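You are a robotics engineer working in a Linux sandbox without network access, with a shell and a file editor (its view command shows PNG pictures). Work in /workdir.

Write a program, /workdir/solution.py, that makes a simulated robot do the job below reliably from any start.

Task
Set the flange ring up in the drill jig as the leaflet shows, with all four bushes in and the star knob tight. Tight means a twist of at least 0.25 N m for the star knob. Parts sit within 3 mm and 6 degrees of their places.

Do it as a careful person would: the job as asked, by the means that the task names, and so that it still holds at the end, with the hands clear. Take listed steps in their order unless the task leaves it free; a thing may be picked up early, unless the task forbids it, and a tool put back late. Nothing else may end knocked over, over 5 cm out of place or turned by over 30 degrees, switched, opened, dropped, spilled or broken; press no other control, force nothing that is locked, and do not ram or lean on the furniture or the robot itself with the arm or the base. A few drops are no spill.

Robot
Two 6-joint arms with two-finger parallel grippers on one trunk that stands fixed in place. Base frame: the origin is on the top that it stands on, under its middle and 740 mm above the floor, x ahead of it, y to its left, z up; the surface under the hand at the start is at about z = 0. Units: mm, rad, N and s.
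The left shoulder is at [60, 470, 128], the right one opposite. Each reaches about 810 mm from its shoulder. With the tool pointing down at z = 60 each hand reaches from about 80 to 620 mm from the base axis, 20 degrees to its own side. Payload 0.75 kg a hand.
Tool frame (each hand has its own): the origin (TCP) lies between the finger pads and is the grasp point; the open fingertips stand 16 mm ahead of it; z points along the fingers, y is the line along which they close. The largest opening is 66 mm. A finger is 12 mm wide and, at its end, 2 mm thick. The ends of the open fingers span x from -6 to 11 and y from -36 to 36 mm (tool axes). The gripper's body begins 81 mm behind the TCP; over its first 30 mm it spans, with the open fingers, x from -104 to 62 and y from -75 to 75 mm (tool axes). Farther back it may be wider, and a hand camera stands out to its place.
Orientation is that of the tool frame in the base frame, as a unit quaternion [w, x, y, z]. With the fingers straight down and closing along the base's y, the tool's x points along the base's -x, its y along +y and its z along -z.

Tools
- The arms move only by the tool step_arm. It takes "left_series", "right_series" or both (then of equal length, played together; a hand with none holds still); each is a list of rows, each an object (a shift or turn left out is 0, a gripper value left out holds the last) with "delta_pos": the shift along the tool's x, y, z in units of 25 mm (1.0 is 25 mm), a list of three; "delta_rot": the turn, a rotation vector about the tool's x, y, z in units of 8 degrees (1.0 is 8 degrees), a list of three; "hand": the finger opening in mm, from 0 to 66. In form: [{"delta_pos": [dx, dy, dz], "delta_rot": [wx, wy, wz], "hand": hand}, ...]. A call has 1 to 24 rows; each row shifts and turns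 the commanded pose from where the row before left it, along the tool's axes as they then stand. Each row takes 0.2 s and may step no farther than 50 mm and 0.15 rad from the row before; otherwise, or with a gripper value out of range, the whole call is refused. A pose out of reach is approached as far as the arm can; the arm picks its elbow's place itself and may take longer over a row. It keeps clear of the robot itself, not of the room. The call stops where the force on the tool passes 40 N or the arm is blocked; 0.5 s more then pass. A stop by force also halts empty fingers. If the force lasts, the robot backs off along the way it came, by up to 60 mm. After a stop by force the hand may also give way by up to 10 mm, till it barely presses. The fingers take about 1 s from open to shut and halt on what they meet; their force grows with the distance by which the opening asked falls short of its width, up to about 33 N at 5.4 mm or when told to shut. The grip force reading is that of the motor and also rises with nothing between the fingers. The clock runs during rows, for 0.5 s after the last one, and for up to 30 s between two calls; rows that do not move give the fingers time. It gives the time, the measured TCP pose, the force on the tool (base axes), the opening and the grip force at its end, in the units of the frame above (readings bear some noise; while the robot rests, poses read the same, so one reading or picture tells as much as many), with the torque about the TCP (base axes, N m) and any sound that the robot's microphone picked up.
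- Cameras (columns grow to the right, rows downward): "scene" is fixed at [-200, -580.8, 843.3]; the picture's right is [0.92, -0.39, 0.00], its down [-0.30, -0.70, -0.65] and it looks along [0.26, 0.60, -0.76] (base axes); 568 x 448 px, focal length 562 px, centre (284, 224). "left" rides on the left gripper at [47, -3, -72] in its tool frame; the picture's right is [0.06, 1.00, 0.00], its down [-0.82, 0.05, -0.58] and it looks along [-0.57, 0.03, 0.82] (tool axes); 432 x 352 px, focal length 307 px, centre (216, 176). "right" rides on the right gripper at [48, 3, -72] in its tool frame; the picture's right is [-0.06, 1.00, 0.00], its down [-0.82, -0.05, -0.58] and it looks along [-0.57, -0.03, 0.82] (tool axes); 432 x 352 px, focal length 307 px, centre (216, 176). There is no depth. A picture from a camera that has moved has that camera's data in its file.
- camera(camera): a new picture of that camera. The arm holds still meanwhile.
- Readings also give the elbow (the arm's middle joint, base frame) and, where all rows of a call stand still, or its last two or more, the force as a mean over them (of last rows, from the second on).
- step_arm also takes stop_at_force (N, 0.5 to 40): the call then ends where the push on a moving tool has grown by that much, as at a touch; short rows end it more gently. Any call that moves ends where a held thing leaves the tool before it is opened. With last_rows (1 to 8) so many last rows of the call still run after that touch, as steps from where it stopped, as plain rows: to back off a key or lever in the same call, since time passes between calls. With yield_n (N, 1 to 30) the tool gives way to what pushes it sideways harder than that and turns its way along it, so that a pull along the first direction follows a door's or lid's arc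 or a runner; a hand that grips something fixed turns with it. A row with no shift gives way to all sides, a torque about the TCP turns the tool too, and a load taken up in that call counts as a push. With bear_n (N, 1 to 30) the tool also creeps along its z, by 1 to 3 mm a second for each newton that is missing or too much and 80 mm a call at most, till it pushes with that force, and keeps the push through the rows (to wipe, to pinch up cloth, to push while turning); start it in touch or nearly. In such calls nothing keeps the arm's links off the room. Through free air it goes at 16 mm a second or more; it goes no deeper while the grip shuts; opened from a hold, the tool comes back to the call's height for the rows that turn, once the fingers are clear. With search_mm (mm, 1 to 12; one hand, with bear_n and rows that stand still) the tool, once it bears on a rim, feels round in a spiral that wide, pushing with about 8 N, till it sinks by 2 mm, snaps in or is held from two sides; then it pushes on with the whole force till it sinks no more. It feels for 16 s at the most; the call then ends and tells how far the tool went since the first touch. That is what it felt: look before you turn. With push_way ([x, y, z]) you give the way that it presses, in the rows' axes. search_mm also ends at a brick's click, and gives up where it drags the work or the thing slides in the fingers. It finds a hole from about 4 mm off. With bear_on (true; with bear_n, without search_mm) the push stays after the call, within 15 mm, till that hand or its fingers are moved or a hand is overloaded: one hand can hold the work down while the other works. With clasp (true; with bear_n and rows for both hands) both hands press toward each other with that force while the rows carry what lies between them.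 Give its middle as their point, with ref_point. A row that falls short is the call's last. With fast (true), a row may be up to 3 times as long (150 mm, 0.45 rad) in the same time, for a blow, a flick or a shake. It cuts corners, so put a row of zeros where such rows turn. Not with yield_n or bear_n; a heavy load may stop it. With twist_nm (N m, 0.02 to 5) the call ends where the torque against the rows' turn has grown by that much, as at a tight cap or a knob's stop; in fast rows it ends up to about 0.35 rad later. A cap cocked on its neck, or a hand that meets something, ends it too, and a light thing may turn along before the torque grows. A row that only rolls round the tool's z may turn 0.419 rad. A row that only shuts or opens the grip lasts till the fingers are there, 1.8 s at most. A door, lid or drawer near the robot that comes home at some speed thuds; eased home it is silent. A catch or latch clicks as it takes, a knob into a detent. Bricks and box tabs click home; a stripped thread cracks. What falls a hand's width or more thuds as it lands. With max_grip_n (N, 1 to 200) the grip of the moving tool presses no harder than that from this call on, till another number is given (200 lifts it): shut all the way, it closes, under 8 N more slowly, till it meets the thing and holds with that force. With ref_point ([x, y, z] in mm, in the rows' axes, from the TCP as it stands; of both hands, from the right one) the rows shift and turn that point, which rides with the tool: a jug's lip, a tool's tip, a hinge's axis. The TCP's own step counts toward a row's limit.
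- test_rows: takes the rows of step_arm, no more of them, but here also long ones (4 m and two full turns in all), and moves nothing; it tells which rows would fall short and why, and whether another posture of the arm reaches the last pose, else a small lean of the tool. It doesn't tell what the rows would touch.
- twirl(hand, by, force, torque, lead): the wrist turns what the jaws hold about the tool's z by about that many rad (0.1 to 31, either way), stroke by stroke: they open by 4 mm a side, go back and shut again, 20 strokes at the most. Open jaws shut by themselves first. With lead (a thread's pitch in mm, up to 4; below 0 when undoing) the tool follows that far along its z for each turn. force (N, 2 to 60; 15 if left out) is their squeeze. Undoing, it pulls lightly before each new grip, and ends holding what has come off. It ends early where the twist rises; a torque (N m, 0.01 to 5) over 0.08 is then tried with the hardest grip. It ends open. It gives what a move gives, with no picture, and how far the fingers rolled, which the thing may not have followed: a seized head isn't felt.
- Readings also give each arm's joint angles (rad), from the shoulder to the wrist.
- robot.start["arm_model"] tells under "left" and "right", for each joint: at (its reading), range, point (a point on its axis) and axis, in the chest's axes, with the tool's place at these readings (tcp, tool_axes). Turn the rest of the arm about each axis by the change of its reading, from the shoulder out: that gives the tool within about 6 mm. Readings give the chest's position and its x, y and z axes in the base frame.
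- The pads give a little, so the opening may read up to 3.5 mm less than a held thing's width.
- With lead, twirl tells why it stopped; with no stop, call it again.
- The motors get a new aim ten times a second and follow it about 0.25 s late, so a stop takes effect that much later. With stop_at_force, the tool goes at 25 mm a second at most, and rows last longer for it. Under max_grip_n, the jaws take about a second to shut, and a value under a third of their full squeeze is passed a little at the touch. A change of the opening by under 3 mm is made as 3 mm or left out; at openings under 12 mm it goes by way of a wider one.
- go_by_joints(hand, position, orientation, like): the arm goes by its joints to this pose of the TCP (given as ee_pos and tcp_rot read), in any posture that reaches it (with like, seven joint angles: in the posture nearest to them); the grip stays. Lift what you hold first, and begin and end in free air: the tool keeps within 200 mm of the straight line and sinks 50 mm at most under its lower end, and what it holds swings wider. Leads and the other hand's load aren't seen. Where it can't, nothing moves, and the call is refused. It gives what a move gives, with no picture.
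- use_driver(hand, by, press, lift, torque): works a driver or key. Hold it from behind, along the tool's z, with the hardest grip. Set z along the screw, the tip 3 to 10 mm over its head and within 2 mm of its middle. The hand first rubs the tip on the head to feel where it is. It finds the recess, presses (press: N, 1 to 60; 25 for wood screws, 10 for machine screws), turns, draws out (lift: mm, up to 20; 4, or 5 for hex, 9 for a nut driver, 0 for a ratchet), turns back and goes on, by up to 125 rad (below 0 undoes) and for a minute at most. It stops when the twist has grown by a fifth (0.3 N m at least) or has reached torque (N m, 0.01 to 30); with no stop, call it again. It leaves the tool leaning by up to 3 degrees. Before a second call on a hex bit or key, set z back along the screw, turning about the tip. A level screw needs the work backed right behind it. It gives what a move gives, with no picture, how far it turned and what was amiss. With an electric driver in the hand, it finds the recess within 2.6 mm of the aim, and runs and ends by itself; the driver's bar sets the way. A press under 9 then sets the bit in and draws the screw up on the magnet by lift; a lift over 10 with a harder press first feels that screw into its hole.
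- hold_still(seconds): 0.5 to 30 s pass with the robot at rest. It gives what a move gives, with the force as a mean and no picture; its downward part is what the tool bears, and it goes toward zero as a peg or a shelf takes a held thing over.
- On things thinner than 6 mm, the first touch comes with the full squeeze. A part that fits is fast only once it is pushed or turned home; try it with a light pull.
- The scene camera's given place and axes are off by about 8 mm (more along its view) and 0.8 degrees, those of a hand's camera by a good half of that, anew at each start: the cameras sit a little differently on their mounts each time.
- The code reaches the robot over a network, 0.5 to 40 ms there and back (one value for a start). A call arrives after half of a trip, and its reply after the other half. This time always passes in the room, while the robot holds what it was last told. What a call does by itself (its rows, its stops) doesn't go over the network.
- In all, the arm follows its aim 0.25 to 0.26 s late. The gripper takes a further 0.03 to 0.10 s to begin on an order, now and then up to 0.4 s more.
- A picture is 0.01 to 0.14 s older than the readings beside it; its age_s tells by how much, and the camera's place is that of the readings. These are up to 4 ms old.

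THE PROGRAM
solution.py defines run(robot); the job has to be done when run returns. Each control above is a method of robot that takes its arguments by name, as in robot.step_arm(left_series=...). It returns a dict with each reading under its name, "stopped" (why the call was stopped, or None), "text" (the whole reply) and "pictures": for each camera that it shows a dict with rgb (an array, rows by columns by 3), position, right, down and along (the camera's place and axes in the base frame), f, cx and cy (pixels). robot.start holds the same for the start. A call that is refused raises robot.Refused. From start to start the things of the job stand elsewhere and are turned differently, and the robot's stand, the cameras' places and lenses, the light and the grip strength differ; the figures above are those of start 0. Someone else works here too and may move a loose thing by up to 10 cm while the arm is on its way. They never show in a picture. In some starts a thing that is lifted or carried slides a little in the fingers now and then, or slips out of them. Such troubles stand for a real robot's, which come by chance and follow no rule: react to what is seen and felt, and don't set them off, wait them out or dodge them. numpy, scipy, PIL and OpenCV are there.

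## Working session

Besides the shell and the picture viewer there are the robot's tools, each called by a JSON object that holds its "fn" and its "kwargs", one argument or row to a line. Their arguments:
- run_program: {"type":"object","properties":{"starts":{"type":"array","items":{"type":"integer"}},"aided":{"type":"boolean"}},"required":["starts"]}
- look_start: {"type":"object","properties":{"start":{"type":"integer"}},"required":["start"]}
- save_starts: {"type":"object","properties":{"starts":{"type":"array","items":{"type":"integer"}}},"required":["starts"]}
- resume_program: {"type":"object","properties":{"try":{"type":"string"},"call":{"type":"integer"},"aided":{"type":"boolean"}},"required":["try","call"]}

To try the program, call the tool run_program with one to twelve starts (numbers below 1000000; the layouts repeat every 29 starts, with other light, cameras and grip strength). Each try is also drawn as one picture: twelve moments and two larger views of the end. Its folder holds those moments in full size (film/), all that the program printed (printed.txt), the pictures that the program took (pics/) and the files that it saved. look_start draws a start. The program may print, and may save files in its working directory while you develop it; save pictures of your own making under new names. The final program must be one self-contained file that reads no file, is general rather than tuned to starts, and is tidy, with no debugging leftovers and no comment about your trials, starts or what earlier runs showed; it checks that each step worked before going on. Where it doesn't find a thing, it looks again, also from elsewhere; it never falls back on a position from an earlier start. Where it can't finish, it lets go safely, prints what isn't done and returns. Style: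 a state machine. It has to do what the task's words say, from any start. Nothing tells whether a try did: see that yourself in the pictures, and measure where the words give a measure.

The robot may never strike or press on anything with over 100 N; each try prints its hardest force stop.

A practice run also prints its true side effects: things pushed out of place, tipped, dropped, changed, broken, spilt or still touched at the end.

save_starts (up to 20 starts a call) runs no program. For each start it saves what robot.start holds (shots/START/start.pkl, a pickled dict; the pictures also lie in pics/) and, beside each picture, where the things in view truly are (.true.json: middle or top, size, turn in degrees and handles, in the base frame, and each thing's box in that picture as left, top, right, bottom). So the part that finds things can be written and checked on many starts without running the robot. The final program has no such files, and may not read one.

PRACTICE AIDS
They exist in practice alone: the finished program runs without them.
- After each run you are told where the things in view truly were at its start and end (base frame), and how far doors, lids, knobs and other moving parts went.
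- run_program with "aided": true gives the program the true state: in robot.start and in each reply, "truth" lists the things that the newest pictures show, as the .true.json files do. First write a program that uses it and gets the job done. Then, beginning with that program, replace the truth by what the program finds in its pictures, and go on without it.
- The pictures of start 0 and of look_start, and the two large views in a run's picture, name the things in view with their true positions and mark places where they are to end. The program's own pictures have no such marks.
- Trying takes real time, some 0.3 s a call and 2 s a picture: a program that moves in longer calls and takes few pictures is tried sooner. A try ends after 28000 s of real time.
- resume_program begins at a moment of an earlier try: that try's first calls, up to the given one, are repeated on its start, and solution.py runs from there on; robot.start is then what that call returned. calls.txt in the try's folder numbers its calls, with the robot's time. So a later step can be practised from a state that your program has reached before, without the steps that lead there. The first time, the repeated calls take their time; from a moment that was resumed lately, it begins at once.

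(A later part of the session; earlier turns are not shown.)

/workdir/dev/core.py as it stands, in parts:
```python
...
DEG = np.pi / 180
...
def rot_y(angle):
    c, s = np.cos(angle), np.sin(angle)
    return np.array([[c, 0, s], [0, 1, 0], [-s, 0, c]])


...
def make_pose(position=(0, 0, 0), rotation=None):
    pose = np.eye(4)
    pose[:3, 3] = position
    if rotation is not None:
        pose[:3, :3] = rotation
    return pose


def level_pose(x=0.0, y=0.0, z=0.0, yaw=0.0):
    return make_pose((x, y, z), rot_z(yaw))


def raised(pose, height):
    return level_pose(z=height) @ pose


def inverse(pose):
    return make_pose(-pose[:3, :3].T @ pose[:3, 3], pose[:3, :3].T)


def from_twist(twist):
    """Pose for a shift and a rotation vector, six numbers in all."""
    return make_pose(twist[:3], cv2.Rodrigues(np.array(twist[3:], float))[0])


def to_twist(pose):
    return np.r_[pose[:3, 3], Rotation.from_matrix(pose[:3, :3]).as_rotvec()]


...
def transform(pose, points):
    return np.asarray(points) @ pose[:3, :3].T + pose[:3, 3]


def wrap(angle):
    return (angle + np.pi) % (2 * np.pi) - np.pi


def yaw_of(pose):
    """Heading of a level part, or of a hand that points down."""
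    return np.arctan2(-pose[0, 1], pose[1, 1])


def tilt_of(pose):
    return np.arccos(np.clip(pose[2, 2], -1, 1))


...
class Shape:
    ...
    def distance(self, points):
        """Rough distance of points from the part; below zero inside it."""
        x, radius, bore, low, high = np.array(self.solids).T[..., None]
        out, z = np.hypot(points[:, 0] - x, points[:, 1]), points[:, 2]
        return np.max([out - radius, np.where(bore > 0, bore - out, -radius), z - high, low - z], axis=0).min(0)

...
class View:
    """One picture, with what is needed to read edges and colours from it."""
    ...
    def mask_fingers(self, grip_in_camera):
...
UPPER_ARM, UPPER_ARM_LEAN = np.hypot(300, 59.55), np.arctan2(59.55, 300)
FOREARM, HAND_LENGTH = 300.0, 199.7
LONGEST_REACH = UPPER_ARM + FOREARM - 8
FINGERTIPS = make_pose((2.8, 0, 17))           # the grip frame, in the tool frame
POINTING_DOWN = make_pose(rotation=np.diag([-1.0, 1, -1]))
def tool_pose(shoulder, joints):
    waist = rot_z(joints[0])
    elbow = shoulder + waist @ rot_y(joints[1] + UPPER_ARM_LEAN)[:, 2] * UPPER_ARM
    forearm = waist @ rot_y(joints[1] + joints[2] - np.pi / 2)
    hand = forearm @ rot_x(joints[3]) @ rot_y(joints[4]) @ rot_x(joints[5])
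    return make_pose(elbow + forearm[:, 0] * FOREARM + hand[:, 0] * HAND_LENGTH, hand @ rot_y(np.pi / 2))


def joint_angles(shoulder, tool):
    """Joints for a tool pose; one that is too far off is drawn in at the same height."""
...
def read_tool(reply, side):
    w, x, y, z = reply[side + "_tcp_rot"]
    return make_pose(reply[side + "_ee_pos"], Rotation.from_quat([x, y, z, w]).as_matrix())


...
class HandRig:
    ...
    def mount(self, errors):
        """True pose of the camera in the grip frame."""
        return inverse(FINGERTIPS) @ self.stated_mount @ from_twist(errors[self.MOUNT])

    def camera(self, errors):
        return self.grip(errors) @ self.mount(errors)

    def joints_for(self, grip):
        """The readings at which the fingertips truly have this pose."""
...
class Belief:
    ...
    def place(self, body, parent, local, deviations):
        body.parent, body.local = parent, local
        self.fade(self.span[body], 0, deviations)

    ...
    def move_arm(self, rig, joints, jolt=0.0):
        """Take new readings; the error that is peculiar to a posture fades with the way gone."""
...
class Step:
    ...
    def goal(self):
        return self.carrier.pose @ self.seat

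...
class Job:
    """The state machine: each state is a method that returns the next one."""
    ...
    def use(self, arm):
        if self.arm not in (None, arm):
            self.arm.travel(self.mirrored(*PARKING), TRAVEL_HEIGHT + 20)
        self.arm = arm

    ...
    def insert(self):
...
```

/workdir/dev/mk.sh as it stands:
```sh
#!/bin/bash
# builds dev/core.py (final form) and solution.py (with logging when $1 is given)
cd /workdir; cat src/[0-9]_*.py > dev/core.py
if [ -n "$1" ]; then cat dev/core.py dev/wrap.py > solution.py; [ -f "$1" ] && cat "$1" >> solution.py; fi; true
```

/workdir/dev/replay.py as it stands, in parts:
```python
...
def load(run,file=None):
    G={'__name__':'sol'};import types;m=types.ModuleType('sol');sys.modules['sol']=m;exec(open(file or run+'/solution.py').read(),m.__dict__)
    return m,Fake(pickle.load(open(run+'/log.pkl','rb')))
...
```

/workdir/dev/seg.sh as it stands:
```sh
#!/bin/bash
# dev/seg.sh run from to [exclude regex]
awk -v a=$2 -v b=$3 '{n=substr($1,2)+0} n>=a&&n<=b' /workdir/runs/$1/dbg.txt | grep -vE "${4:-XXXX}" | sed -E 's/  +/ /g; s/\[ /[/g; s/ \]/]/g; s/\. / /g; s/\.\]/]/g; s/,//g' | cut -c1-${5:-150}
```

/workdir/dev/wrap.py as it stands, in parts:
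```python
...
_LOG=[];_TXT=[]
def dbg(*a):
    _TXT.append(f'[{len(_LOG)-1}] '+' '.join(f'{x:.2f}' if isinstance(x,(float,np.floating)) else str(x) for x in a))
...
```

```bash
cd /workdir && cp -r src tmp/src_v1 && cat > src/4_arm.py <<'E'
# ---------------------------------------------------------------- moving

OPEN = 66.0
UNFIT = 100.0                 # the awkwardness of a hand pose that won't do
FIRM_PUSH = 7.0
WRIST_HEIGHT = HAND_LENGTH + FINGERTIPS[2, 3]
FREE_STRIP = (-90, 350)       # beyond these x the leaflet's stand may rise from the bench
PEDESTALS = [(0, 0, 30, 1000), (0, 0, 45, 90), (60, 470, 62, 170), (60, -470, 62, 170),
             (60, 470, 117, 60), (60, -470, 117, 60)]      # x, y, radius, top


class Stopped(Exception):
    """A move ended before its last row."""


def hand_pose(x, y, z, yaw):
    return level_pose(x, y, z, yaw) @ POINTING_DOWN


@cache
def hand_points(gap):
    """Points on the fingers, rail, camera, bracket and wrist, in the grip frame."""
    def sheet(x_range, y_range, height, spacing):
        xs, ys = (np.linspace(low, high, int((high - low) / spacing) + 2) for low, high in (x_range, y_range))
        return [(x, side * y, -height) for x in xs for y in ys for side in (-1, 1)]

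    points = []
    for height in (0, 5, 11, 18, 26, 34, 43, 54, 68):
        x_range = (-4.8 - 0.43 * height, 4.8 + 0.21 * height if height < 50 else 35)
        points += sheet(x_range, (gap / 2 + 0.06 * height, gap / 2 + min(2.7 + 0.5 * height, 30)), height, 9)
    points += sheet((-32, 24), (0, 78), 86, 12) + sheet((34, 60), (0, 12), 84, 12)
    points += sheet((-112, -62), (8, 24), 108, 17) + sheet((-128, -110), (8, 24), 135, 25)
    for height in (120, 150, 185, 220, 250):
        points += sheet((-38, 35), (12, 35), height, 40)
    return np.array(points)


def room_clearance(points):
    """How far points stay from the robot's own trunk and pedestals."""
    return min(np.maximum(np.hypot(points[:, 0] - x, points[:, 1] - y) - radius, points[:, 2] - top).min()
               for x, y, radius, top in PEDESTALS)


def eased(count):
    """Shares of a way that is gone in so many rows, starting and ending gently."""
    return (1 - np.cos(np.arange(1, count + 1) * np.pi / count)) / 2


def straight(start, end, step):
    """Poses along a straight way, at most `step` apart."""
    twist = to_twist(inverse(start) @ end)
    count = np.ceil(np.pi / 2 * max(np.linalg.norm(twist[:3]) / step, np.linalg.norm(twist[3:]) / 0.13, 1))
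    return [start @ from_twist(share * twist) for share in eased(int(count))]


def as_row(twist):
    return {"delta_pos": (twist[:3] / 25).tolist(), "delta_rot": (twist[3:] / (8 * DEG)).tolist()}


class Arm:
    """Takes the fingertips to true poses, leading each soft joint by its sag and friction."""

    LEVERS = np.array([450, 450, 400, 200, 200, 60])      # rough travel of the fingertips per radian
    STIFFNESS = np.array([43, 265, 227, 30, 37, 10]) * 1000
    HAND_MOMENT = np.array([0, 0, 500, 0])                # the hand's weight times its lever from the wrist

    def __init__(self, robot, rig, belief):
        self.robot, self.rig, self.belief, self.side = robot, rig, belief, rig.name
        self.reply = robot.start
        self.aim = read_tool(robot.start, self.side)      # the commanded tool pose
        self.aim_is_sure = False
        self.load = np.zeros(4)                           # a carried weight's moment in the tool frame, and itself
        self.more_sag = np.zeros(6)
        self.shunned = []                                 # hand poses at which something went wrong

    @property
    def grip(self):
        return self.rig.grip(self.rig.errors)

    @property
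    def gap(self):
        return self.reply[self.side + "_finger_gap"]

    @property
    def push(self):
        """Force with which the hand presses down."""
        return self.reply[self.side + "_wrist_force"][2] + self.load[3]

    @property
    def twist(self):
        """Torque against a clockwise turn, in N m."""
        return self.reply[self.side + "_torque"][2]

    # ------------------------------------------------------------ planning

    def outward(self, x, y):
        """Heading of the line that leads from the shoulder to a place."""
        return np.arctan2(y - self.rig.shoulder[1], x - self.rig.shoulder[0])

    def roll_for(self, grip):
        return wrap(yaw_of(grip) - self.outward(*grip[:2, 3]))

    def awkwardness(self, grip, gap, obstacles):
        """A cost for putting the hand there, among shapes with their poses."""
        wrist = transform(grip, (0, 0, -WRIST_HEIGHT))
        tilt = tilt_of(grip @ POINTING_DOWN)
        if (tilt > 1 or abs(self.roll_for(grip)) > 2.75 or np.linalg.norm(wrist - self.rig.shoulder) > LONGEST_REACH
                or np.hypot(*np.linspace(self.rig.shoulder, wrist, 20)[:, :2].T).min() < 70):
            return UNFIT
        joints = self.rig.joints_for(grip)
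        bend = joints[2] - UPPER_ARM_LEAN
        if not 0.34 < bend < 2.8 or abs(joints[3]) > 1.6 or not 0.35 < joints[4] < 2.1 or abs(joints[5]) > 2.85:
            return UNFIT
        points = transform(grip, hand_points(gap))
        doubt = -0.04 * hand_points(gap)[:, 2]
        sight = transform(grip, np.linspace((15, 0, -30), (50, 0, -95), 8))
        gaps, blind = [room_clearance(points), (points[:, 2] - doubt).min()], 0
        for shape, pose in obstacles:
            if np.linalg.norm((pose - grip)[:2, 3]) < shape.radius + 90 + 200 * tilt:
                gaps.append((shape.distance(transform(inverse(pose), points)) - doubt).min())
                blind += max(18 - shape.distance(transform(inverse(pose), sight)).min(), 0)
        if min(gaps) < 0:
            return UNFIT
        beyond = abs(points[:, 0] - np.clip(points[:, 0], *FREE_STRIP)) - 0.4 * points[:, 2]
        tried = sum(abs(transform(pose, hand_points(gap)) - points).max() < 40 for pose in self.shunned)
        return (12 * np.exp(-np.array(gaps) / 4).sum() + 0.4 * blind + 0.3 * max(beyond.max(), 0) + 6 * tried
                + abs(joints[5]) + abs(joints[3]) + 12 * max(0.65 - bend, 0) + 14 * tilt)

    def arc(self, start, end, step):
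        """Poses on a way round the front of the trunk."""
        ends = np.array([(np.hypot(*pose[:2, 3]), np.arctan2(pose[1, 3], pose[0, 3]), pose[2, 3], self.roll_for(pose))
                         for pose in (start, end)])
        room = min(15, *(room_clearance(transform(pose, hand_points(OPEN))) for pose in (start, end))) - 2
        out, around, up, roll = ends[1] - ends[0]
        length = np.linalg.norm([out, around * ends[:, 0].mean(), up])
        poses = []
        for share in eased(int(np.ceil(np.pi / 2 * max(length / step, abs(roll) / 0.14, 1)))):
            radius, bearing, z, roll = ends[0] + share * (ends[1] - ends[0])
            for radius in radius + np.arange(0, 150, 3):
                x, y = radius * np.cos(bearing), radius * np.sin(bearing)
                pose = hand_pose(x, y, z, roll + self.outward(x, y))
                if room_clearance(transform(pose, hand_points(OPEN))) >= room:
                    break
            poses.append(pose)
        return poses

    def route(self, goal, height, step=45):
        """Poses up to the height, across with the hand pointing down, and down to the goal."""
        start, end = (raised(pose, max(height - pose[2, 3], 0)) for pose in (self.grip, goal))
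        first, last = (hand_pose(*pose[:3, 3], yaw_of(pose)) for pose in (start, end))
        return (straight(self.grip, start, 30) + straight(start, first, 30) + self.arc(first, last, step)
                + straight(last, end, 30) + straight(end, goal, 25))

    def softness(self, joints):
        """How far each joint sags, and how far friction keeps it behind its command."""
        strain = 0.75 * np.sin(joints[1] + UPPER_ARM_LEAN) + 0.5 * np.sin(joints[1] + joints[2])
        nudges = np.r_[np.zeros((1, 6)), np.eye(6) * 1e-4]
        energy = np.array([tool_pose(np.zeros(3), joints + nudge)[2] for nudge in nudges]) @ (self.HAND_MOMENT + self.load)
        sag = np.array([0, 0.5 + 25.5 * strain, 4.3, 0, 0, 0]) / 1000 + (energy[0] - energy[1:]) / 1e-4 / self.STIFFNESS
        return sag + self.more_sag, np.array([4, 8.3 + 13.1 * strain, 7.5, 3.5, 4.5, 4]) / 1000

    def aims_for(self, grips):
        """The commands that lead through these poses, and which way each joint is led at the end."""
        before, aims = self.rig.joints, []
        sag, friction = self.softness(before)
        ways = np.clip((joint_angles(self.rig.shoulder, self.aim) + sag - before) / friction, -1, 1)
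        for grip in grips:
            joints = self.rig.joints_for(grip)
            ways = np.clip(ways + (joints - before) * self.LEVERS / 0.2, -1, 1)
            sag, friction = self.softness(joints)
            aims.append(tool_pose(self.rig.shoulder, joints - sag + ways * friction))
            before = joints
        return aims, ways

    def can_reach(self, goal, height, opening):
        """Ask the robot whether it would let the hand go there."""
        grips = self.route(goal, height)
        aims, _ = self.aims_for(grips[::-(len(grips) // 20 + 1)][::-1])
        rows = [as_row(to_twist(inverse(before) @ aim)) | {"hand": float(opening)}
                for before, aim in zip([self.aim, *aims], aims)]
        return "fall short" not in self.robot.test_rows(**{self.side + "_series": rows})["text"]

    # ------------------------------------------------------------ acting

    def take_reply(self, reply):
        self.reply = reply
        self.belief.move_arm(self.rig, joint_angles(self.rig.shoulder, read_tool(reply, self.side)))

    def lose_aim(self):
        self.aim = tool_pose(self.rig.shoulder, self.rig.joints - self.softness(self.rig.joints)[0])
        self.aim_is_sure = False

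    def regain_aim(self):
        """Rows count from the commanded pose, and only an absolute move tells what that is."""
        x, y, z, w = Rotation.from_matrix(self.aim[:3, :3]).as_quat()
        self.take_reply(self.robot.go_by_joints(
            hand=self.side, position=self.aim[:3, 3].tolist(), orientation=[w, x, y, z],
            like=list(self.reply[self.side + "_joint angles"])))
        self.aim_is_sure = True

    def play(self, aims, opening=None, **options):
        """Command these tool poses one after the other."""
        rows, start = [], self.aim
        for aim in aims:
            twist = to_twist(inverse(start) @ aim)
            pieces = int(max(np.linalg.norm(twist[:3]) / 49, np.linalg.norm(twist[3:]) / 0.147)) + 1
            for left in range(pieces, 0, -1):
                twist = to_twist(inverse(start) @ aim) / left
                start = start @ from_twist(twist)
                rows.append((as_row(twist), start))
        if opening is not None:
            rows[max(len(rows) - 6, 0)][0]["hand"] = float(opening)
        for first in range(0, len(rows), 24):
            series, poses = zip(*rows[first:first + 24])
            self.take_reply(self.robot.step_arm(**{self.side + "_series": list(series)}, **options))
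            self.aim = poses[-1]
            if self.reply["stopped"] or "out of reach" in self.reply["text"]:
                self.lose_aim()
                raise Stopped(self.reply["stopped"] or "a pose was out of reach")

    def follow(self, grips, opening=None, free=True):
        """Go through these poses; in free air, learn from where the joints end."""
        before = self.rig.joints
        aims, ways = self.aims_for(grips)
        wanted = self.rig.joints_for(grips[-1])
        self.play(aims + aims[-1:], opening)
        if free:
            led = (abs(ways) > 0.9) & (abs(wanted - before) * self.LEVERS > 0.4)
            self.more_sag += 0.4 * led * np.clip(self.rig.joints - wanted, -0.015, 0.015)

    def slide_to(self, grip, step=15, **options):
        self.follow(straight(self.grip, grip, step), **options)

    def lower(self, goal, step):
        """Go down to a pose, pressing on a little if need be; tell how far the hand stays above it."""
        for further in (0, 3, 6):
            self.slide_to(raised(goal, -further), step, free=False)
            short = self.grip[2, 3] - goal[2, 3]
            if short < 2 or self.push > FIRM_PUSH:
                break
        return short

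    def trim(self, goal, tolerance):
        """Take out a small sideways miss with the wrist, which moves more finely than the arm."""
        for _ in range(2):
            grip = self.grip
            miss = goal[:2, 3] - grip[:2, 3]
            if np.linalg.norm(miss) < tolerance:
                return
            wrist = make_pose(transform(grip, (0, 0, -WRIST_HEIGHT)))
            swing = np.cross(grip[:3, 2], np.r_[miss, -miss @ grip[:2, 2] / grip[2, 2]]) / WRIST_HEIGHT
            self.slide_to(wrist @ from_twist(np.r_[0, 0, 0, swing]) @ inverse(wrist) @ grip)

    def travel(self, goal, height, opening=None, step=45):
        if not self.aim_is_sure:
            self.slide_to(raised(self.grip, max(height - self.grip[2, 3], 0)), free=False)
            self.regain_aim()
        self.follow(self.route(goal, height, step), opening)

    def roll(self, angle, step, **options):
        """Turn the last joint alone, clockwise."""
        count = int(abs(angle) / step) + 1
        self.play([self.aim @ level_pose(yaw=angle * row / count) for row in range(1, count + 1)], **options)

    def set_fingers(self, opening, **options):
        self.play([self.aim] * 3, opening, **options)

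    def look(self):
        picture = self.robot.camera(camera=self.side)["pictures"][self.side]
        view = View(picture, self.rig, self.gap)
        view.mask_fingers(inverse(self.rig.mount(self.rig.errors)))
        return view


E
cat > dev/p_lean.py <<'E'
def probe(robot):
    import pickle
    j=Job(robot);L,R=j.arms
    j.use(R);j.use(L);j.use(R)
    rng=np.random.default_rng(1);D=[]
    n=0
    for arm in (R,L):
        j.use(arm);s=np.sign(arm.rig.shoulder[1]);k=0
        while k<14:
            g=level_pose(rng.uniform(100,280),s*rng.uniform(0,330),125,rng.uniform(-3.14,3.14))@make_pose(rotation=rot_y(rng.choice([-50,-40,-20,20,40])*DEG))@POINTING_DOWN
            if arm.awkwardness(g,66,[])>25: continue
            k+=1
            ok=arm.can_reach(g,150,66)
            if n<1 or not ok: print(ok,_LOG[-1][2]['text'][:300]);n+=1
            if not ok: continue
            try:
                arm.travel(g,150)
                for d in range(3):
                    g2=level_pose(*rng.uniform(-10,10,2),rng.uniform(0,20))@g@from_twist(np.r_[0,0,0,rng.uniform(-.04,.04,3)])
                    b=arm.rig.joints;arm.slide_to(g2,8)
                    D.append((s,b,arm.rig.joints,joint_angles(arm.rig.shoulder,arm.aim)))
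            except Stopped as e: print('stop',e)
    pickle.dump(D,open('lean.pkl','wb'))
E
dev/mk.sh dev/p_lean.py; python3 -c "
import pickle
L=pickle.load(open('runs/011_start15/log.pkl','rb'))
print({e[2]['text'][:90] for e in L if e[0]=='test_rows' and 'row 3' not in e[2]['text'][:60]})
"; grep -n "twirl" runs/009_start20/calls.txt | head; grep -B6 "twirl" runs/009_start20/calls.txt | head -8 | cut -c1-150
```

```text
{'every row is in reach'}
313:313 530.4 s twirl
315:315 595.0 s twirl
317:317 620.4 s twirl
307 458.1 s step_arm
308 458.2 s camera
309 459.5 s step_arm
310 460.6 s step_arm
311 462.8 s step_arm
312 462.9 s camera
313 530.4 s twirl
314 530.4 s camera
```

{"fn": "run_program", "kwargs": {
  "starts": [15],
  "aided": true
}}

```text
start 15: the program ran to its end; ended at 387 s after 181 calls; force stops 0; side effects: none; picture: runs/012_start15/film.png
truly, at the start (base frame, mm): jig base middle [155.0, 47.0, 47.0], turned -90.0 degrees; rest button middle [115.0, 174.0, 17.0], turned -65.0 degrees; centring boss middle [218.0, 239.0, 25.0], turned -92.0 degrees; flange ring middle [242.0, 363.0, 8.0], turned -63.0 degrees; bush plate middle [243.0, -139.0, 14.0], turned -75.0 degrees; drill bush middle [-4.0, -95.0, 18.0], turned -79.0 degrees; drill bush middle [5.0, -142.0, 18.0], turned -79.0 degrees; drill bush middle [15.0, -189.0, 18.0], turned -79.0 degrees; drill bush middle [24.0, -236.0, 18.0], turned -79.0 degrees; thrust collar middle [110.0, -132.0, 6.0], turned -115.0 degrees; star knob middle [104.0, -284.0, 14.0], turned -57.0 degrees; leaflet middle [464.0, -29.0, 133.0], turned -98.0 degrees; button stand middle [95.0, 218.0, 8.0], turned -65.0 degrees; bush stand middle [10.0, -165.0, 8.0], turned -79.0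 degrees
truly, at the end (base frame, mm): jig base middle [155.0, 47.0, 47.0], turned -90.0 degrees; rest button middle [115.0, 174.0, 17.0], turned -65.0 degrees; centring boss middle [218.0, 239.0, 25.0], turned -92.0 degrees; flange ring middle [242.0, 363.0, 8.0], turned -63.0 degrees; bush plate middle [243.0, -139.0, 14.0], turned -75.0 degrees; drill bush middle [-4.0, -95.0, 18.0], turned -79.0 degrees; drill bush middle [5.0, -142.0, 18.0], turned -79.0 degrees; drill bush middle [15.0, -189.0, 18.0], turned -79.0 degrees; drill bush middle [24.0, -236.0, 18.0], turned -79.0 degrees; thrust collar middle [110.0, -132.0, 6.0], turned -115.0 degrees; star knob middle [104.0, -284.0, 14.0], turned -57.0 degrees; button stand middle [95.0, 218.0, 8.0], turned -65.0 degrees; leaflet middle [464.0, -29.0, 133.0], turned -98.0 degrees; bush stand middle [10.0, -165.0, 8.0], turned -79.0 degrees
True every row is in reach
calls 182 pics 0 real 478
```

```bash
cd /workdir && cat > dev/k5.py <<'E'
import sys,pickle;sys.path.insert(0,'dev')
from core import *
np.set_printoptions(precision=2,suppress=True,linewidth=200)
D=pickle.load(open('runs/012_start15/lean.pkl','rb'))
for s0 in(-1,1):
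  for j in range(6):
    A=[];y=[]
    for s,b,q,c in D:
        if s!=s0 or abs(q[j]-b[j])<.004: continue
        n=np.r_[np.zeros((1,6)),np.eye(6)*1e-4];e=np.array([tool_pose(np.zeros(3),q+k)[2] for k in n]);g=(e[0]-e[1+j])/1e-4
        st=0.75*np.sin(q[1]+UPPER_ARM_LEAN)+.5*np.sin(q[1]+q[2])-.85;w=np.sign(q[j]-b[j])
        A.append([1,-w,g[2],g[0],-w*abs(g[2]),st*(j in(1,2)),-w*st*(j in(1,2))]);y.append((q[j]-c[j])*1000)
    A=np.array(A);y=np.array(y);x=np.linalg.solve(A.T@A+.05*np.eye(7),A.T@y);print(s0,j,len(y),x,'rms',np.std(y-A@x).round(1))
E
python3 dev/k5.py; grep mv runs/012_start15/dbg.txt | sed -E 's/  +/ /g; s/\[ /[/g; s/ \]/]/g; s/\. / /g; s/\.\]/]/g; s/,//g' | cut -c1-70 | sed -n 20,32p
```

```text
-1 0 39 [2.15 2.5  0.   0.   0.   0.   0.  ] rms 1.9
-1 1 37 [20.45 16.49 -0.12 -0.34  0.34 15.34 10.9 ] rms 1.9
-1 2 39 [ 8.34  9.96  5.09 -0.01 -0.55  9.77  4.85] rms 2.2
-1 3 40 [-1.12  1.   10.63  0.73  4.58  0.    0.  ] rms 2.7
-1 4 40 [ 0.08  5.59  2.09  0.83 -1.36  0.    0.  ] rms 3.3
-1 5 40 [ 2.23  2.71  0.   17.28  0.    0.    0.  ] rms 3.7
1 0 39 [1.74 3.45 0.   0.   0.   0.   0.  ] rms 2.1
1 1 36 [24.29 20.73  1.21 -0.05 -5.15 30.08  8.71] rms 2.3
1 2 37 [ 0.91  6.37 -1.18 -0.4   1.12 -8.96 -4.45] rms 3.1
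1 3 40 [ 1.81  3.16 10.98 -1.53 -2.86  0.    0.  ] rms 3.3
1 4 40 [3.62 2.48 5.21 2.03 4.66 0.   0.  ] rms 3.7
1 5 41 [-1.19  3.65  0.   -4.38  0.    0.    0.  ] rms 4.6
[32] mv [254 -142 131] miss [1 0 -0.1] [0.2 0.1 -0.1] F [1.6 2.3 0.2] 
[35] mv [101 -87 125] miss [-0.2 0.2 0] [-0 0.2 -0.2] F [0.8 0.6 2.1] 
[36] mv [104 -89 140] miss [1.1 -0.7 -0.5] [-0 -0.2 -0.2] F [-0.4 -0.7
[37] mv [104 -80 132] miss [-2.6 -0.2 -0.3] [-0.3 0.4 0.2] F [-0.7 -3.
[38] mv [96 -91 126] miss [1 1.6 2.2] [0.3 -0.1 -0.1] F [1.0 3.4 1.3] 
[41] mv [220 -150 125] miss [0.1 -0.2 0.1] [-0.2 -0.4 0.4] F [-0.2 0.0
[42] mv [224 -153 134] miss [1.9 0.2 -0.1] [-0 -0.3 0.1] F [1.1 3.8 1.
[43] mv [215 -154 131] miss [-1.1 -0.1 -0.2] [-0.2 0.4 -0] F [-0.8 -2.
[44] mv [226 -145 137] miss [0.2 0.1 -0.1] [0 0.1 -0.1] F [-1.2 -2.9 -
[47] mv [124 -167 125] miss [-1.1 -2 0.2] [-0.5 0.1 -0.1] F [0.3 1.6 1
[48] mv [129 -166 128] miss [0.2 -1.6 2.7] [-0.2 -0.1 -0] F [-0.1 3.8 
[49] mv [131 -175 140] miss [0.6 -0.9 1.3] [0 0.3 -0.1] F [-0.8 -0.8 -
[50] mv [131 -169 144] miss [-0.2 -0.1 -1.1] [-0.6 -0.2 -0.1] F [0.1 -
```

```bash
cd /workdir && sed -i 's/np.array(\[43, 265, 227, 30, 37, 10\]) \* 1000/np.array([43, 265, 227, 10.4, 37, 10.4]) * 1000/; s/np.array(\[0, 0, 500, 0\])  /np.array([0, 0, 115, 0])  /' src/4_arm.py && cat > dev/p_knob.py <<'E'
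def probe(robot):
    S=robot.start;side='left' if abs(S['left_finger_gap']-46)<4 else 'right'
    def go(rows,**k): return robot.step_arm(**{side+'_series':rows},**k)
    def tr():
        T=robot.camera(camera=side)['truth'];return [(t['name'][:4],t['centre'],t['yaw'],t['tilt']) for t in T if t['name'] in('star knob','jig base')]
    def show(n,r,t=True): dbg(n,'roll',r[side+'_joint angles'][-1],'tz',r[side+'_torque'][2],'F',r[side+'_wrist_force'],'gap',r[side+'_finger_gap'],'z',r[side+'_ee_pos'][2],tr() if t else '')
    def roll(a,step,**k):
        n=int(abs(a)/step)+1;return go([{'delta_rot':[0,0,a/n/8/DEG]}]*n,**k)
    show('start',S)
    r=go([{'hand':58}]*3);show('open',r)
    for k in range(16):
        r=roll(-2.3-r[side+'_joint angles'][-1],.4)
        r=go([{'hand':0}],max_grip_n=12);show('grip',r,False)
        r=roll(3.0,.2,twist_nm=.15);show('turned',r)
        if r['stopped']: break
        r=go([{'hand':58}])
    r=go([{'hand':58}]);show('open',r)
    r=roll(-1.5-r[side+'_joint angles'][-1],.4)
    r=go([{'hand':0}],max_grip_n=200);show('grip',r)
    for k in range(16):
        r=roll(.025,.1);show('inc',r)
        if r[side+'_torque'][2]>1.3: break
    r=go([{'hand':58}]);show('open',r)
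E
dev/mk.sh dev/p_knob.py
```

```text
(no output)
```

{"fn": "resume_program", "kwargs": {
  "try": "009_start20",
  "call": 311,
  "aided": true
}}

```text
start 20: the program ran to its end; ended at 563 s after 122 calls; force stops 0; side effects: jig knob is still touched; picture: runs/013_start20/film.png
truly, at the start (base frame, mm): jig base middle [145.0, 53.0, 47.0], turned 90.0 degrees; rest button middle [274.0, -215.0, 17.0], turned 82.0 degrees; rest button middle [280.0, -167.0, 17.0], turned 82.0 degrees; rest button middle [287.0, -120.0, 17.0], turned 82.0 degrees; centring boss middle [138.0, -119.0, 25.0], turned 100.0 degrees; flange ring middle [134.0, -286.0, 8.0], turned 80.0 degrees; bush plate middle [42.0, 281.0, 14.0], turned 101.0 degrees; drill bush middle [331.0, 165.0, 18.0], turned 92.0 degrees; drill bush middle [330.0, 213.0, 18.0], turned 92.0 degrees; drill bush middle [328.0, 261.0, 18.0], turned 92.0 degrees; drill bush middle [327.0, 309.0, 18.0], turned 92.0 degrees; thrust collar middle [156.0, 192.0, 6.0], turned 76.0 degrees; star knob middle [168.0, 302.0, 14.0], turned 54.0 degrees; bush stand middle [329.0, 237.0, 8.0], turned 92.0 degrees; button stand middle [280.0, -167.0, 8.0], turned 82.0 degrees
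truly, at the end (base frame, mm): jig base middle [120.0, 46.0, 47.0], turned 84.0 degrees; flange ring middle [118.0, 33.0, 36.0], turned 64.0 degrees; bush plate middle [120.0, 49.0, 58.0], turned 84.0 degrees; drill bush middle [93.0, 64.0, 57.0], turned 113.0 degrees; drill bush middle [88.0, 8.0, 57.0], turned -175.0 degrees; drill bush middle [143.0, 2.0, 57.0], turned 114.0 degrees; drill bush middle [149.0, 58.0, 57.0], turned -166.0 degrees; thrust collar middle [119.0, 33.0, 78.0], turned 61.0 degrees; star knob middle [118.0, 33.0, 104.0], turned -11.0 degrees; button stand middle [281.0, -167.0, 8.0], turned 82.0 degrees; leaflet middle [-175.0, 139.0, 133.0], turned 91.0 degrees; bush stand middle [330.0, 236.0, 8.0], turned 92.0 degrees
calls 123 pics 37 real 426
```

```bash
cd /workdir && dev/seg.sh 013_start20 0 130 XXX 170 | sed "s/'//g" | head -32; sed -n 303,314p runs/009_start20/calls.txt
```

```text
[1] start roll -0.05 tz -0.02 F [0.5 3.3 15.4] gap 46.80 z 124.40 [(jig  [145.0 53.0 47.0] 90.0 0) (star [145.0 40.0 106.0] 28.0 0)]
[3] open roll -0.04 tz -0.04 F [-0.1 -1.1 1.7] gap 57.60 z 119.40 [(jig  [145.0 53.0 47.0] 90.0 0) (star [145.0 40.0 106.0] 28.0 0)]
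[5] grip roll 2.21 tz -0.02 F [0.0 1.7 2.6] gap 46.80 z 118.70 
[7] turned roll -0.78 tz 0.01 F [1.4 1.0 0.8] gap 45.60 z 116.20 [(jig  [145.0 53.0 47.0] 90.0 0) (star [145.0 40.0 105.0] -143.0 0)]
[10] grip roll 0.72 tz -0.03 F [0.1 2.0 3.6] gap 45.60 z 116.00 
[12] turned roll -2.27 tz 0.06 F [1.0 -1.9 0.7] gap 45.60 z 115.70 [(jig  [145.0 53.0 47.0] 90.0 0) (star [145.0 40.0 105.0] 46.0 0)]
[15] grip roll -2.25 tz 0.00 F [-0.6 2.2 0.7] gap 45.60 z 115.30 
[16] TEXT step_arm None left hand out of reach approached as far as the arm can: row 5 (row 5: joint 6 at its end (1 is at the shoulder); short by 1.0 mm and 0.122 rad)
[17] turned roll -3.06 tz 0.06 F [1.2 0.0 -0.8] gap 45.60 z 115.10 [(jig  [145.0 53.0 47.0] 90.0 0) (star [145.0 40.0 104.0] 0.0 0)]
[19] TEXT step_arm None left hand out of reach approached as far as the arm can: row 1 (row 1: joint 6 at its end (1 is at the shoulder); short by 1.0 mm and 0.367 rad)
[20] grip roll -3.06 tz 0.00 F [1.8 0.8 0.2] gap 45.60 z 115.10 
[21] TEXT step_arm None left hand out of reach approached as far as the arm can: row 1 (row 1: joint 6 at its end (1 is at the shoulder); short by 1.0 mm and 0.192 rad)
[22] turned roll -3.06 tz 0.05 F [1.6 2.6 -0.2] gap 45.60 z 115.10 [(jig  [145.0 53.0 47.0] 90.0 0) (star [145.0 40.0 104.0] 0.0 0)]
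[24] TEXT step_arm None left hand out of reach approached as far as the arm can: row 1 (row 1: joint 6 at its end (1 is at the shoulder); short by 1.0 mm and 0.367 rad)
[25] grip roll -3.06 tz 0.05 F [2.5 3.9 -0.4] gap 45.60 z 114.80 
[26] TEXT step_arm None left hand out of reach approached as far as the arm can: row 1 (row 1: joint 6 at its end (1 is at the shoulder); short by 0.0 mm and 0.192 rad)
[27] turned roll -3.06 tz 0.03 F [2.0 2.8 -0.5] gap 45.60 z 114.80 [(jig  [145.0 53.0 47.0] 90.0 0) (star [145.0 40.0 104.0] 0.0 0)]
[29] TEXT step_arm None left hand out of reach approached as far as the arm can: row 1 (row 1: joint 6 at its end (1 is at the shoulder); short by 1.0 mm and 0.367 rad)
[30] grip roll -3.06 tz -0.02 F [3.3 4.0 0.0] gap 46.00 z 115.00 
[31] TEXT step_arm None left hand out of reach approached as far as the arm can: row 1 (row 1: joint 6 at its end (1 is at the shoulder); short by 1.0 mm and 0.192 rad)
[32] turned roll -3.06 tz 0.01 F [2.3 4.7 0.6] gap 46.00 z 115.00 [(jig  [145.0 53.0 47.0] 90.0 0) (star [145.0 40.0 104.0] 0.0 0)]
[34] TEXT step_arm None left hand out of reach approached as far as the arm can: row 1 (row 1: joint 6 at its end (1 is at the shoulder); short by 1.0 mm and 0.367 rad)
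[35] grip roll -3.06 tz 0.06 F [4.7 2.9 0.6] gap 46.40 z 114.80 
[36] TEXT step_arm None left hand out of reach approached as far as the arm can: row 1 (row 1: joint 6 at its end (1 is at the shoulder); short by 1.0 mm and 0.192 rad)
[37] turned roll -3.06 tz 0.05 F [5.0 4.7 -0.4] gap 46.40 z 114.80 [(jig  [145.0 53.0 47.0] 90.0 0) (star [145.0 40.0 104.0] 0.0 0)]
[39] TEXT step_arm None left hand out of reach approached as far as the arm can: row 1 (row 1: joint 6 at its end (1 is at the shoulder); short by 0.0 mm and 0.384 rad)
[40] grip roll -3.06 tz -0.01 F [4.3 4.5 -0.3] gap 46.40 z 114.70 
[41] TEXT step_arm None left hand out of reach approached as far as the arm can: row 1 (row 1: joint 6 at its end (1 is at the shoulder); short by 1.0 mm and 0.192 rad)
[42] turned roll -3.06 tz 0.02 F [5.0 2.8 -0.5] gap 46.40 z 114.70 [(jig  [145.0 53.0 47.0] 90.0 0) (star [145.0 40.0 104.0] 0.0 0)]
[44] TEXT step_arm None left hand out of reach approached as far as the arm can: row 1 (row 1: joint 6 at its end (1 is at the shoulder); short by 1.0 mm and 0.367 rad)
[45] grip roll -3.06 tz 0.00 F [5.8 6.5 0.1] gap 46.40 z 114.90 
[46] TEXT step_arm None left hand out of reach approached as far as the arm can: row 1 (row 1: joint 6 at its end (1 is at the shoulder); short by 0.0 mm and 0.192 rad)
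303 455.2 s step_arm
304 455.2 s camera
305 456.8 s step_arm
306 456.8 s camera
307 458.1 s step_arm
308 458.2 s camera
309 459.5 s step_arm
310 460.6 s step_arm
311 462.8 s step_arm
312 462.9 s camera
313 530.4 s twirl
314 530.4 s camera
```

```bash
cd /workdir && sed -i "s/roll(-2.3-r\[side+'_joint angles'\]\[-1\]/roll(-2.3+r[side+'_joint angles'][-1]/; s/roll(-1.5-r\[side/roll(-1.5+r[side/; s/(t\['name'\]\[:4\],t\['centre'\],t\['yaw'\],t\['tilt'\])/(*map(round,t['centre']),round(t['yaw']))/" dev/p_knob.py && dev/mk.sh dev/p_knob.py
```

```text
(no output)
```

{"fn": "resume_program", "kwargs": {
  "try": "009_start20",
  "call": 311,
  "aided": true
}}

```text
start 20: the program ran to its end; ended at 585 s after 101 calls; force stops 0; side effects: none; picture: runs/014_start20/film.png
truly, at the start (base frame, mm): jig base middle [145.0, 53.0, 47.0], turned 90.0 degrees; rest button middle [274.0, -215.0, 17.0], turned 82.0 degrees; rest button middle [280.0, -167.0, 17.0], turned 82.0 degrees; rest button middle [287.0, -120.0, 17.0], turned 82.0 degrees; centring boss middle [138.0, -119.0, 25.0], turned 100.0 degrees; flange ring middle [134.0, -286.0, 8.0], turned 80.0 degrees; bush plate middle [42.0, 281.0, 14.0], turned 101.0 degrees; drill bush middle [331.0, 165.0, 18.0], turned 92.0 degrees; drill bush middle [330.0, 213.0, 18.0], turned 92.0 degrees; drill bush middle [328.0, 261.0, 18.0], turned 92.0 degrees; drill bush middle [327.0, 309.0, 18.0], turned 92.0 degrees; thrust collar middle [156.0, 192.0, 6.0], turned 76.0 degrees; star knob middle [168.0, 302.0, 14.0], turned 54.0 degrees; bush stand middle [329.0, 237.0, 8.0], turned 92.0 degrees; button stand middle [280.0, -167.0, 8.0], turned 82.0 degrees
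truly, at the end (base frame, mm): jig base middle [145.0, 53.0, 47.0], turned 90.0 degrees; flange ring middle [145.0, 40.0, 36.0], turned 71.0 degrees; bush plate middle [145.0, 56.0, 58.0], turned 90.0 degrees; drill bush middle [116.0, 68.0, 57.0], turned 120.0 degrees; drill bush middle [117.0, 12.0, 57.0], turned -169.0 degrees; drill bush middle [173.0, 12.0, 57.0], turned 120.0 degrees; drill bush middle [173.0, 68.0, 57.0], turned -160.0 degrees; thrust collar middle [145.0, 40.0, 78.0], turned 67.0 degrees; star knob middle [145.0, 40.0, 98.0], turned -170.0 degrees; button stand middle [281.0, -167.0, 8.0], turned 82.0 degrees; bush stand middle [330.0, 236.0, 8.0], turned 92.0 degrees; leaflet middle [-175.0, 139.0, 133.0], turned 91.0 degrees
calls 102 pics 33 real 392
```

```bash
cd /workdir && dev/seg.sh 014_start20 0 130 "grip" 130 | sed "s/'//g" | tail -28
```

```text
[22] turned roll -0.69 tz 0.08 F [-0.1 0.4 0.1] gap 45.20 z 112.80 [(145 53 47 90) (145 40 103 65)]
[27] turned roll -0.69 tz 0.05 F [0.3 -2.1 0.9] gap 44.80 z 112.00 [(145 53 47 90) (145 40 103 -106)]
[32] turned roll -0.69 tz 0.07 F [-0.4 -1.5 -1.4] gap 45.20 z 112.10 [(145 53 47 90) (145 40 102 85)]
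[37] turned roll -0.68 tz 0.06 F [-0.9 -0.6 -0.1] gap 45.20 z 111.50 [(145 53 47 90) (145 40 101 -85)]
[42] turned roll -0.69 tz 0.06 F [-0.5 -0.4 -1.5] gap 45.20 z 111.20 [(145 53 47 90) (145 40 100 105)]
[47] turned roll -0.69 tz 0.05 F [-0.2 -2.8 -0.1] gap 45.60 z 110.70 [(145 53 47 90) (145 40 100 -66)]
[52] turned roll -0.69 tz 0.03 F [0.7 -4.1 0.1] gap 45.20 z 109.90 [(145 53 47 90) (145 40 99 123)]
[57] turned roll -0.69 tz 0.08 F [0.6 0.9 -1.4] gap 45.60 z 109.20 [(145 53 47 90) (145 40 98 -48)]
[61] TEXT step_arm stopped in row 11 (left hand): the torque grew by the amount asked; the commanded pose is now the measured one 
[62] turned roll 0.49 tz -0.18 F [-0.7 0.3 0.2] gap 45.60 z 109.20 [(145 53 47 90) (145 40 98 -150)]
[64] open roll 0.51 tz 0.00 F [-0.2 0.7 -0.1] gap 57.60 z 109.20 [(145 53 47 90) (145 40 98 -150)]
[69] inc roll 1.50 tz 0.19 F [0.3 -1.0 1.2] gap 45.20 z 109.10 [(145 53 47 90) (145 40 98 -150)]
[71] inc roll 1.47 tz 0.24 F [-0.6 -1.0 -0.5] gap 45.20 z 109.10 [(145 53 47 90) (145 40 98 -151)]
[73] inc roll 1.45 tz 0.19 F [0.0 -1.0 4.5] gap 45.20 z 109.10 [(145 53 47 90) (145 40 98 -153)]
[75] inc roll 1.42 tz 0.23 F [0.1 -0.1 -0.4] gap 45.20 z 109.00 [(145 53 47 90) (145 40 98 -154)]
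[77] inc roll 1.40 tz 0.24 F [0.7 -1.9 4.7] gap 45.20 z 109.00 [(145 53 47 90) (145 40 98 -156)]
[79] inc roll 1.37 tz 0.26 F [-0.2 -2.4 4.7] gap 45.20 z 109.00 [(145 53 47 90) (145 40 98 -157)]
[81] inc roll 1.35 tz 0.26 F [0.0 -2.9 1.4] gap 45.20 z 109.00 [(145 53 47 90) (145 40 98 -158)]
[83] inc roll 1.33 tz 0.27 F [1.0 -2.4 1.1] gap 45.20 z 108.90 [(145 53 47 90) (145 40 98 -159)]
[85] inc roll 1.31 tz 0.32 F [0.5 -3.5 1.8] gap 45.20 z 108.90 [(145 53 47 90) (145 40 98 -160)]
[87] inc roll 1.28 tz 0.30 F [-0.1 -2.5 0.4] gap 44.80 z 108.90 [(145 53 47 90) (145 40 98 -162)]
[89] inc roll 1.25 tz 0.36 F [0.1 -1.3 3.5] gap 44.80 z 108.90 [(145 53 47 90) (145 40 98 -163)]
[91] inc roll 1.23 tz 0.35 F [0.6 -0.6 0.6] gap 44.80 z 108.80 [(145 53 47 90) (145 40 98 -164)]
[93] inc roll 1.21 tz 0.35 F [-0.3 -0.1 0.9] gap 44.80 z 108.80 [(145 53 47 90) (145 40 98 -166)]
[95] inc roll 1.19 tz 0.36 F [0.4 0.5 -0.2] gap 44.80 z 108.80 [(145 53 47 90) (145 40 98 -167)]
[97] inc roll 1.16 tz 0.42 F [0.4 0.9 -0.6] gap 44.80 z 108.80 [(145 53 47 90) (145 40 98 -168)]
[99] inc roll 1.14 tz 0.42 F [0.3 0.0 -0.1] gap 44.80 z 108.80 [(145 53 47 90) (145 40 98 -170)]
[101] open roll 1.11 tz -0.03 F [0.9 -0.1 -0.4] gap 58.00 z 108.80 [(145 53 47 90) (145 40 98 -170)]
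```

```bash
cd /workdir && sed -i "s/r=roll(.025,.1)/r=roll(.12,.14)/; s/,max_grip_n=12//; s/show('turned',r)/show('turned',r,False)/" dev/p_knob.py && dev/mk.sh dev/p_knob.py
```

```text
(no output)
```

{"fn": "resume_program", "kwargs": {
  "try": "009_start20",
  "call": 311,
  "aided": true
}}

```text
start 20: the program ran to its end; ended at 582 s after 89 calls; force stops 0; side effects: none; picture: runs/015_start20/film.png
truly, at the start (base frame, mm): jig base middle [145.0, 53.0, 47.0], turned 90.0 degrees; rest button middle [274.0, -215.0, 17.0], turned 82.0 degrees; rest button middle [280.0, -167.0, 17.0], turned 82.0 degrees; rest button middle [287.0, -120.0, 17.0], turned 82.0 degrees; centring boss middle [138.0, -119.0, 25.0], turned 100.0 degrees; flange ring middle [134.0, -286.0, 8.0], turned 80.0 degrees; bush plate middle [42.0, 281.0, 14.0], turned 101.0 degrees; drill bush middle [331.0, 165.0, 18.0], turned 92.0 degrees; drill bush middle [330.0, 213.0, 18.0], turned 92.0 degrees; drill bush middle [328.0, 261.0, 18.0], turned 92.0 degrees; drill bush middle [327.0, 309.0, 18.0], turned 92.0 degrees; thrust collar middle [156.0, 192.0, 6.0], turned 76.0 degrees; star knob middle [168.0, 302.0, 14.0], turned 54.0 degrees; bush stand middle [329.0, 237.0, 8.0], turned 92.0 degrees; button stand middle [280.0, -167.0, 8.0], turned 82.0 degrees
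truly, at the end (base frame, mm): jig base middle [155.0, 52.0, 47.0], turned 52.0 degrees; flange ring middle [148.0, 42.0, 36.0], turned 33.0 degrees; bush plate middle [157.0, 55.0, 58.0], turned 53.0 degrees; drill bush middle [142.0, 81.0, 57.0], turned 82.0 degrees; drill bush middle [108.0, 36.0, 57.0], turned 154.0 degrees; drill bush middle [153.0, 2.0, 57.0], turned 83.0 degrees; drill bush middle [187.0, 47.0, 57.0], turned 163.0 degrees; thrust collar middle [147.0, 42.0, 78.0], turned 29.0 degrees; star knob middle [147.0, 42.0, 98.0], turned 114.0 degrees; button stand middle [281.0, -167.0, 8.0], turned 82.0 degrees; bush stand middle [330.0, 236.0, 8.0], turned 92.0 degrees; leaflet middle [-175.0, 139.0, 133.0], turned 91.0 degrees
calls 90 pics 21 real 489
```

```bash
cd /workdir && dev/seg.sh 015_start20 0 130 "grip" 130 | sed "s/'//g" | tail -21
```

```text
[46] turned roll -0.69 tz 0.09 F [-0.2 -0.4 -1.3] gap 44.80 z 108.50 
[50] TEXT step_arm stopped in row 11 (left hand): the torque grew by the amount asked; the commanded pose is now the measured one 
[50] turned roll 0.46 tz -0.19 F [0.2 0.5 0.8] gap 44.80 z 108.40 
[52] open roll 0.46 tz -0.03 F [0.0 1.0 -1.1] gap 57.60 z 108.50 [(145 53 47 90) (145 40 98 -149)]
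[57] inc roll 1.41 tz 0.24 F [0.0 -0.5 0.8] gap 44.80 z 108.50 [(145 53 47 90) (145 40 98 -154)]
[59] inc roll 1.29 tz 0.28 F [0.5 -1.7 0.9] gap 44.80 z 108.50 [(145 53 47 90) (145 40 98 -161)]
[61] inc roll 1.18 tz 0.41 F [1.0 -2.0 3.2] gap 44.80 z 108.40 [(145 53 47 90) (145 40 98 -167)]
[63] inc roll 1.06 tz 0.46 F [0.1 -1.9 1.1] gap 44.80 z 108.40 [(145 53 47 90) (145 40 98 -174)]
[65] inc roll 0.95 tz 0.64 F [-0.2 -4.6 2.3] gap 44.80 z 108.40 [(145 53 47 90) (145 40 98 180)]
[67] inc roll 0.84 tz 0.75 F [-0.3 -3.5 1.9] gap 44.80 z 108.30 [(145 53 47 90) (145 40 98 174)]
[69] inc roll 0.73 tz 0.88 F [-0.6 -4.4 0.6] gap 44.80 z 108.30 [(145 53 47 90) (145 40 98 168)]
[71] inc roll 0.63 tz 1.03 F [0.1 -3.0 0.0] gap 44.80 z 108.20 [(145 53 47 90) (145 40 98 162)]
[73] inc roll 0.50 tz 1.14 F [-0.9 0.0 -0.8] gap 44.80 z 108.10 [(145 54 47 89) (145 41 98 159)]
[75] inc roll 0.40 tz 1.27 F [-1.0 -3.0 2.1] gap 44.80 z 108.00 [(145 54 47 89) (145 41 98 153)]
[77] inc roll 0.26 tz 1.03 F [-0.7 -0.4 0.0] gap 44.80 z 107.90 [(147 54 47 83) (145 41 98 146)]
[79] inc roll 0.15 tz 1.20 F [0.2 -3.7 3.1] gap 44.80 z 108.00 [(148 54 47 78) (145 41 98 140)]
[81] inc roll 0.03 tz 1.08 F [1.1 -1.6 2.7] gap 44.80 z 107.80 [(150 53 47 71) (146 41 98 134)]
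[83] inc roll -0.10 tz 1.01 F [-1.0 1.5 0.2] gap 44.80 z 107.60 [(152 53 47 65) (146 42 98 127)]
[85] inc roll -0.23 tz 0.89 F [-1.0 1.4 -0.3] gap 44.80 z 107.70 [(154 53 47 58) (147 42 98 120)]
[87] inc roll -0.35 tz 0.90 F [-1.9 4.6 0.7] gap 44.80 z 107.60 [(155 52 47 52) (147 42 98 114)]
[89] open roll -0.41 tz -0.02 F [0.1 -0.9 0.9] gap 57.60 z 107.60 [(155 52 47 52) (147 42 98 114)]
```

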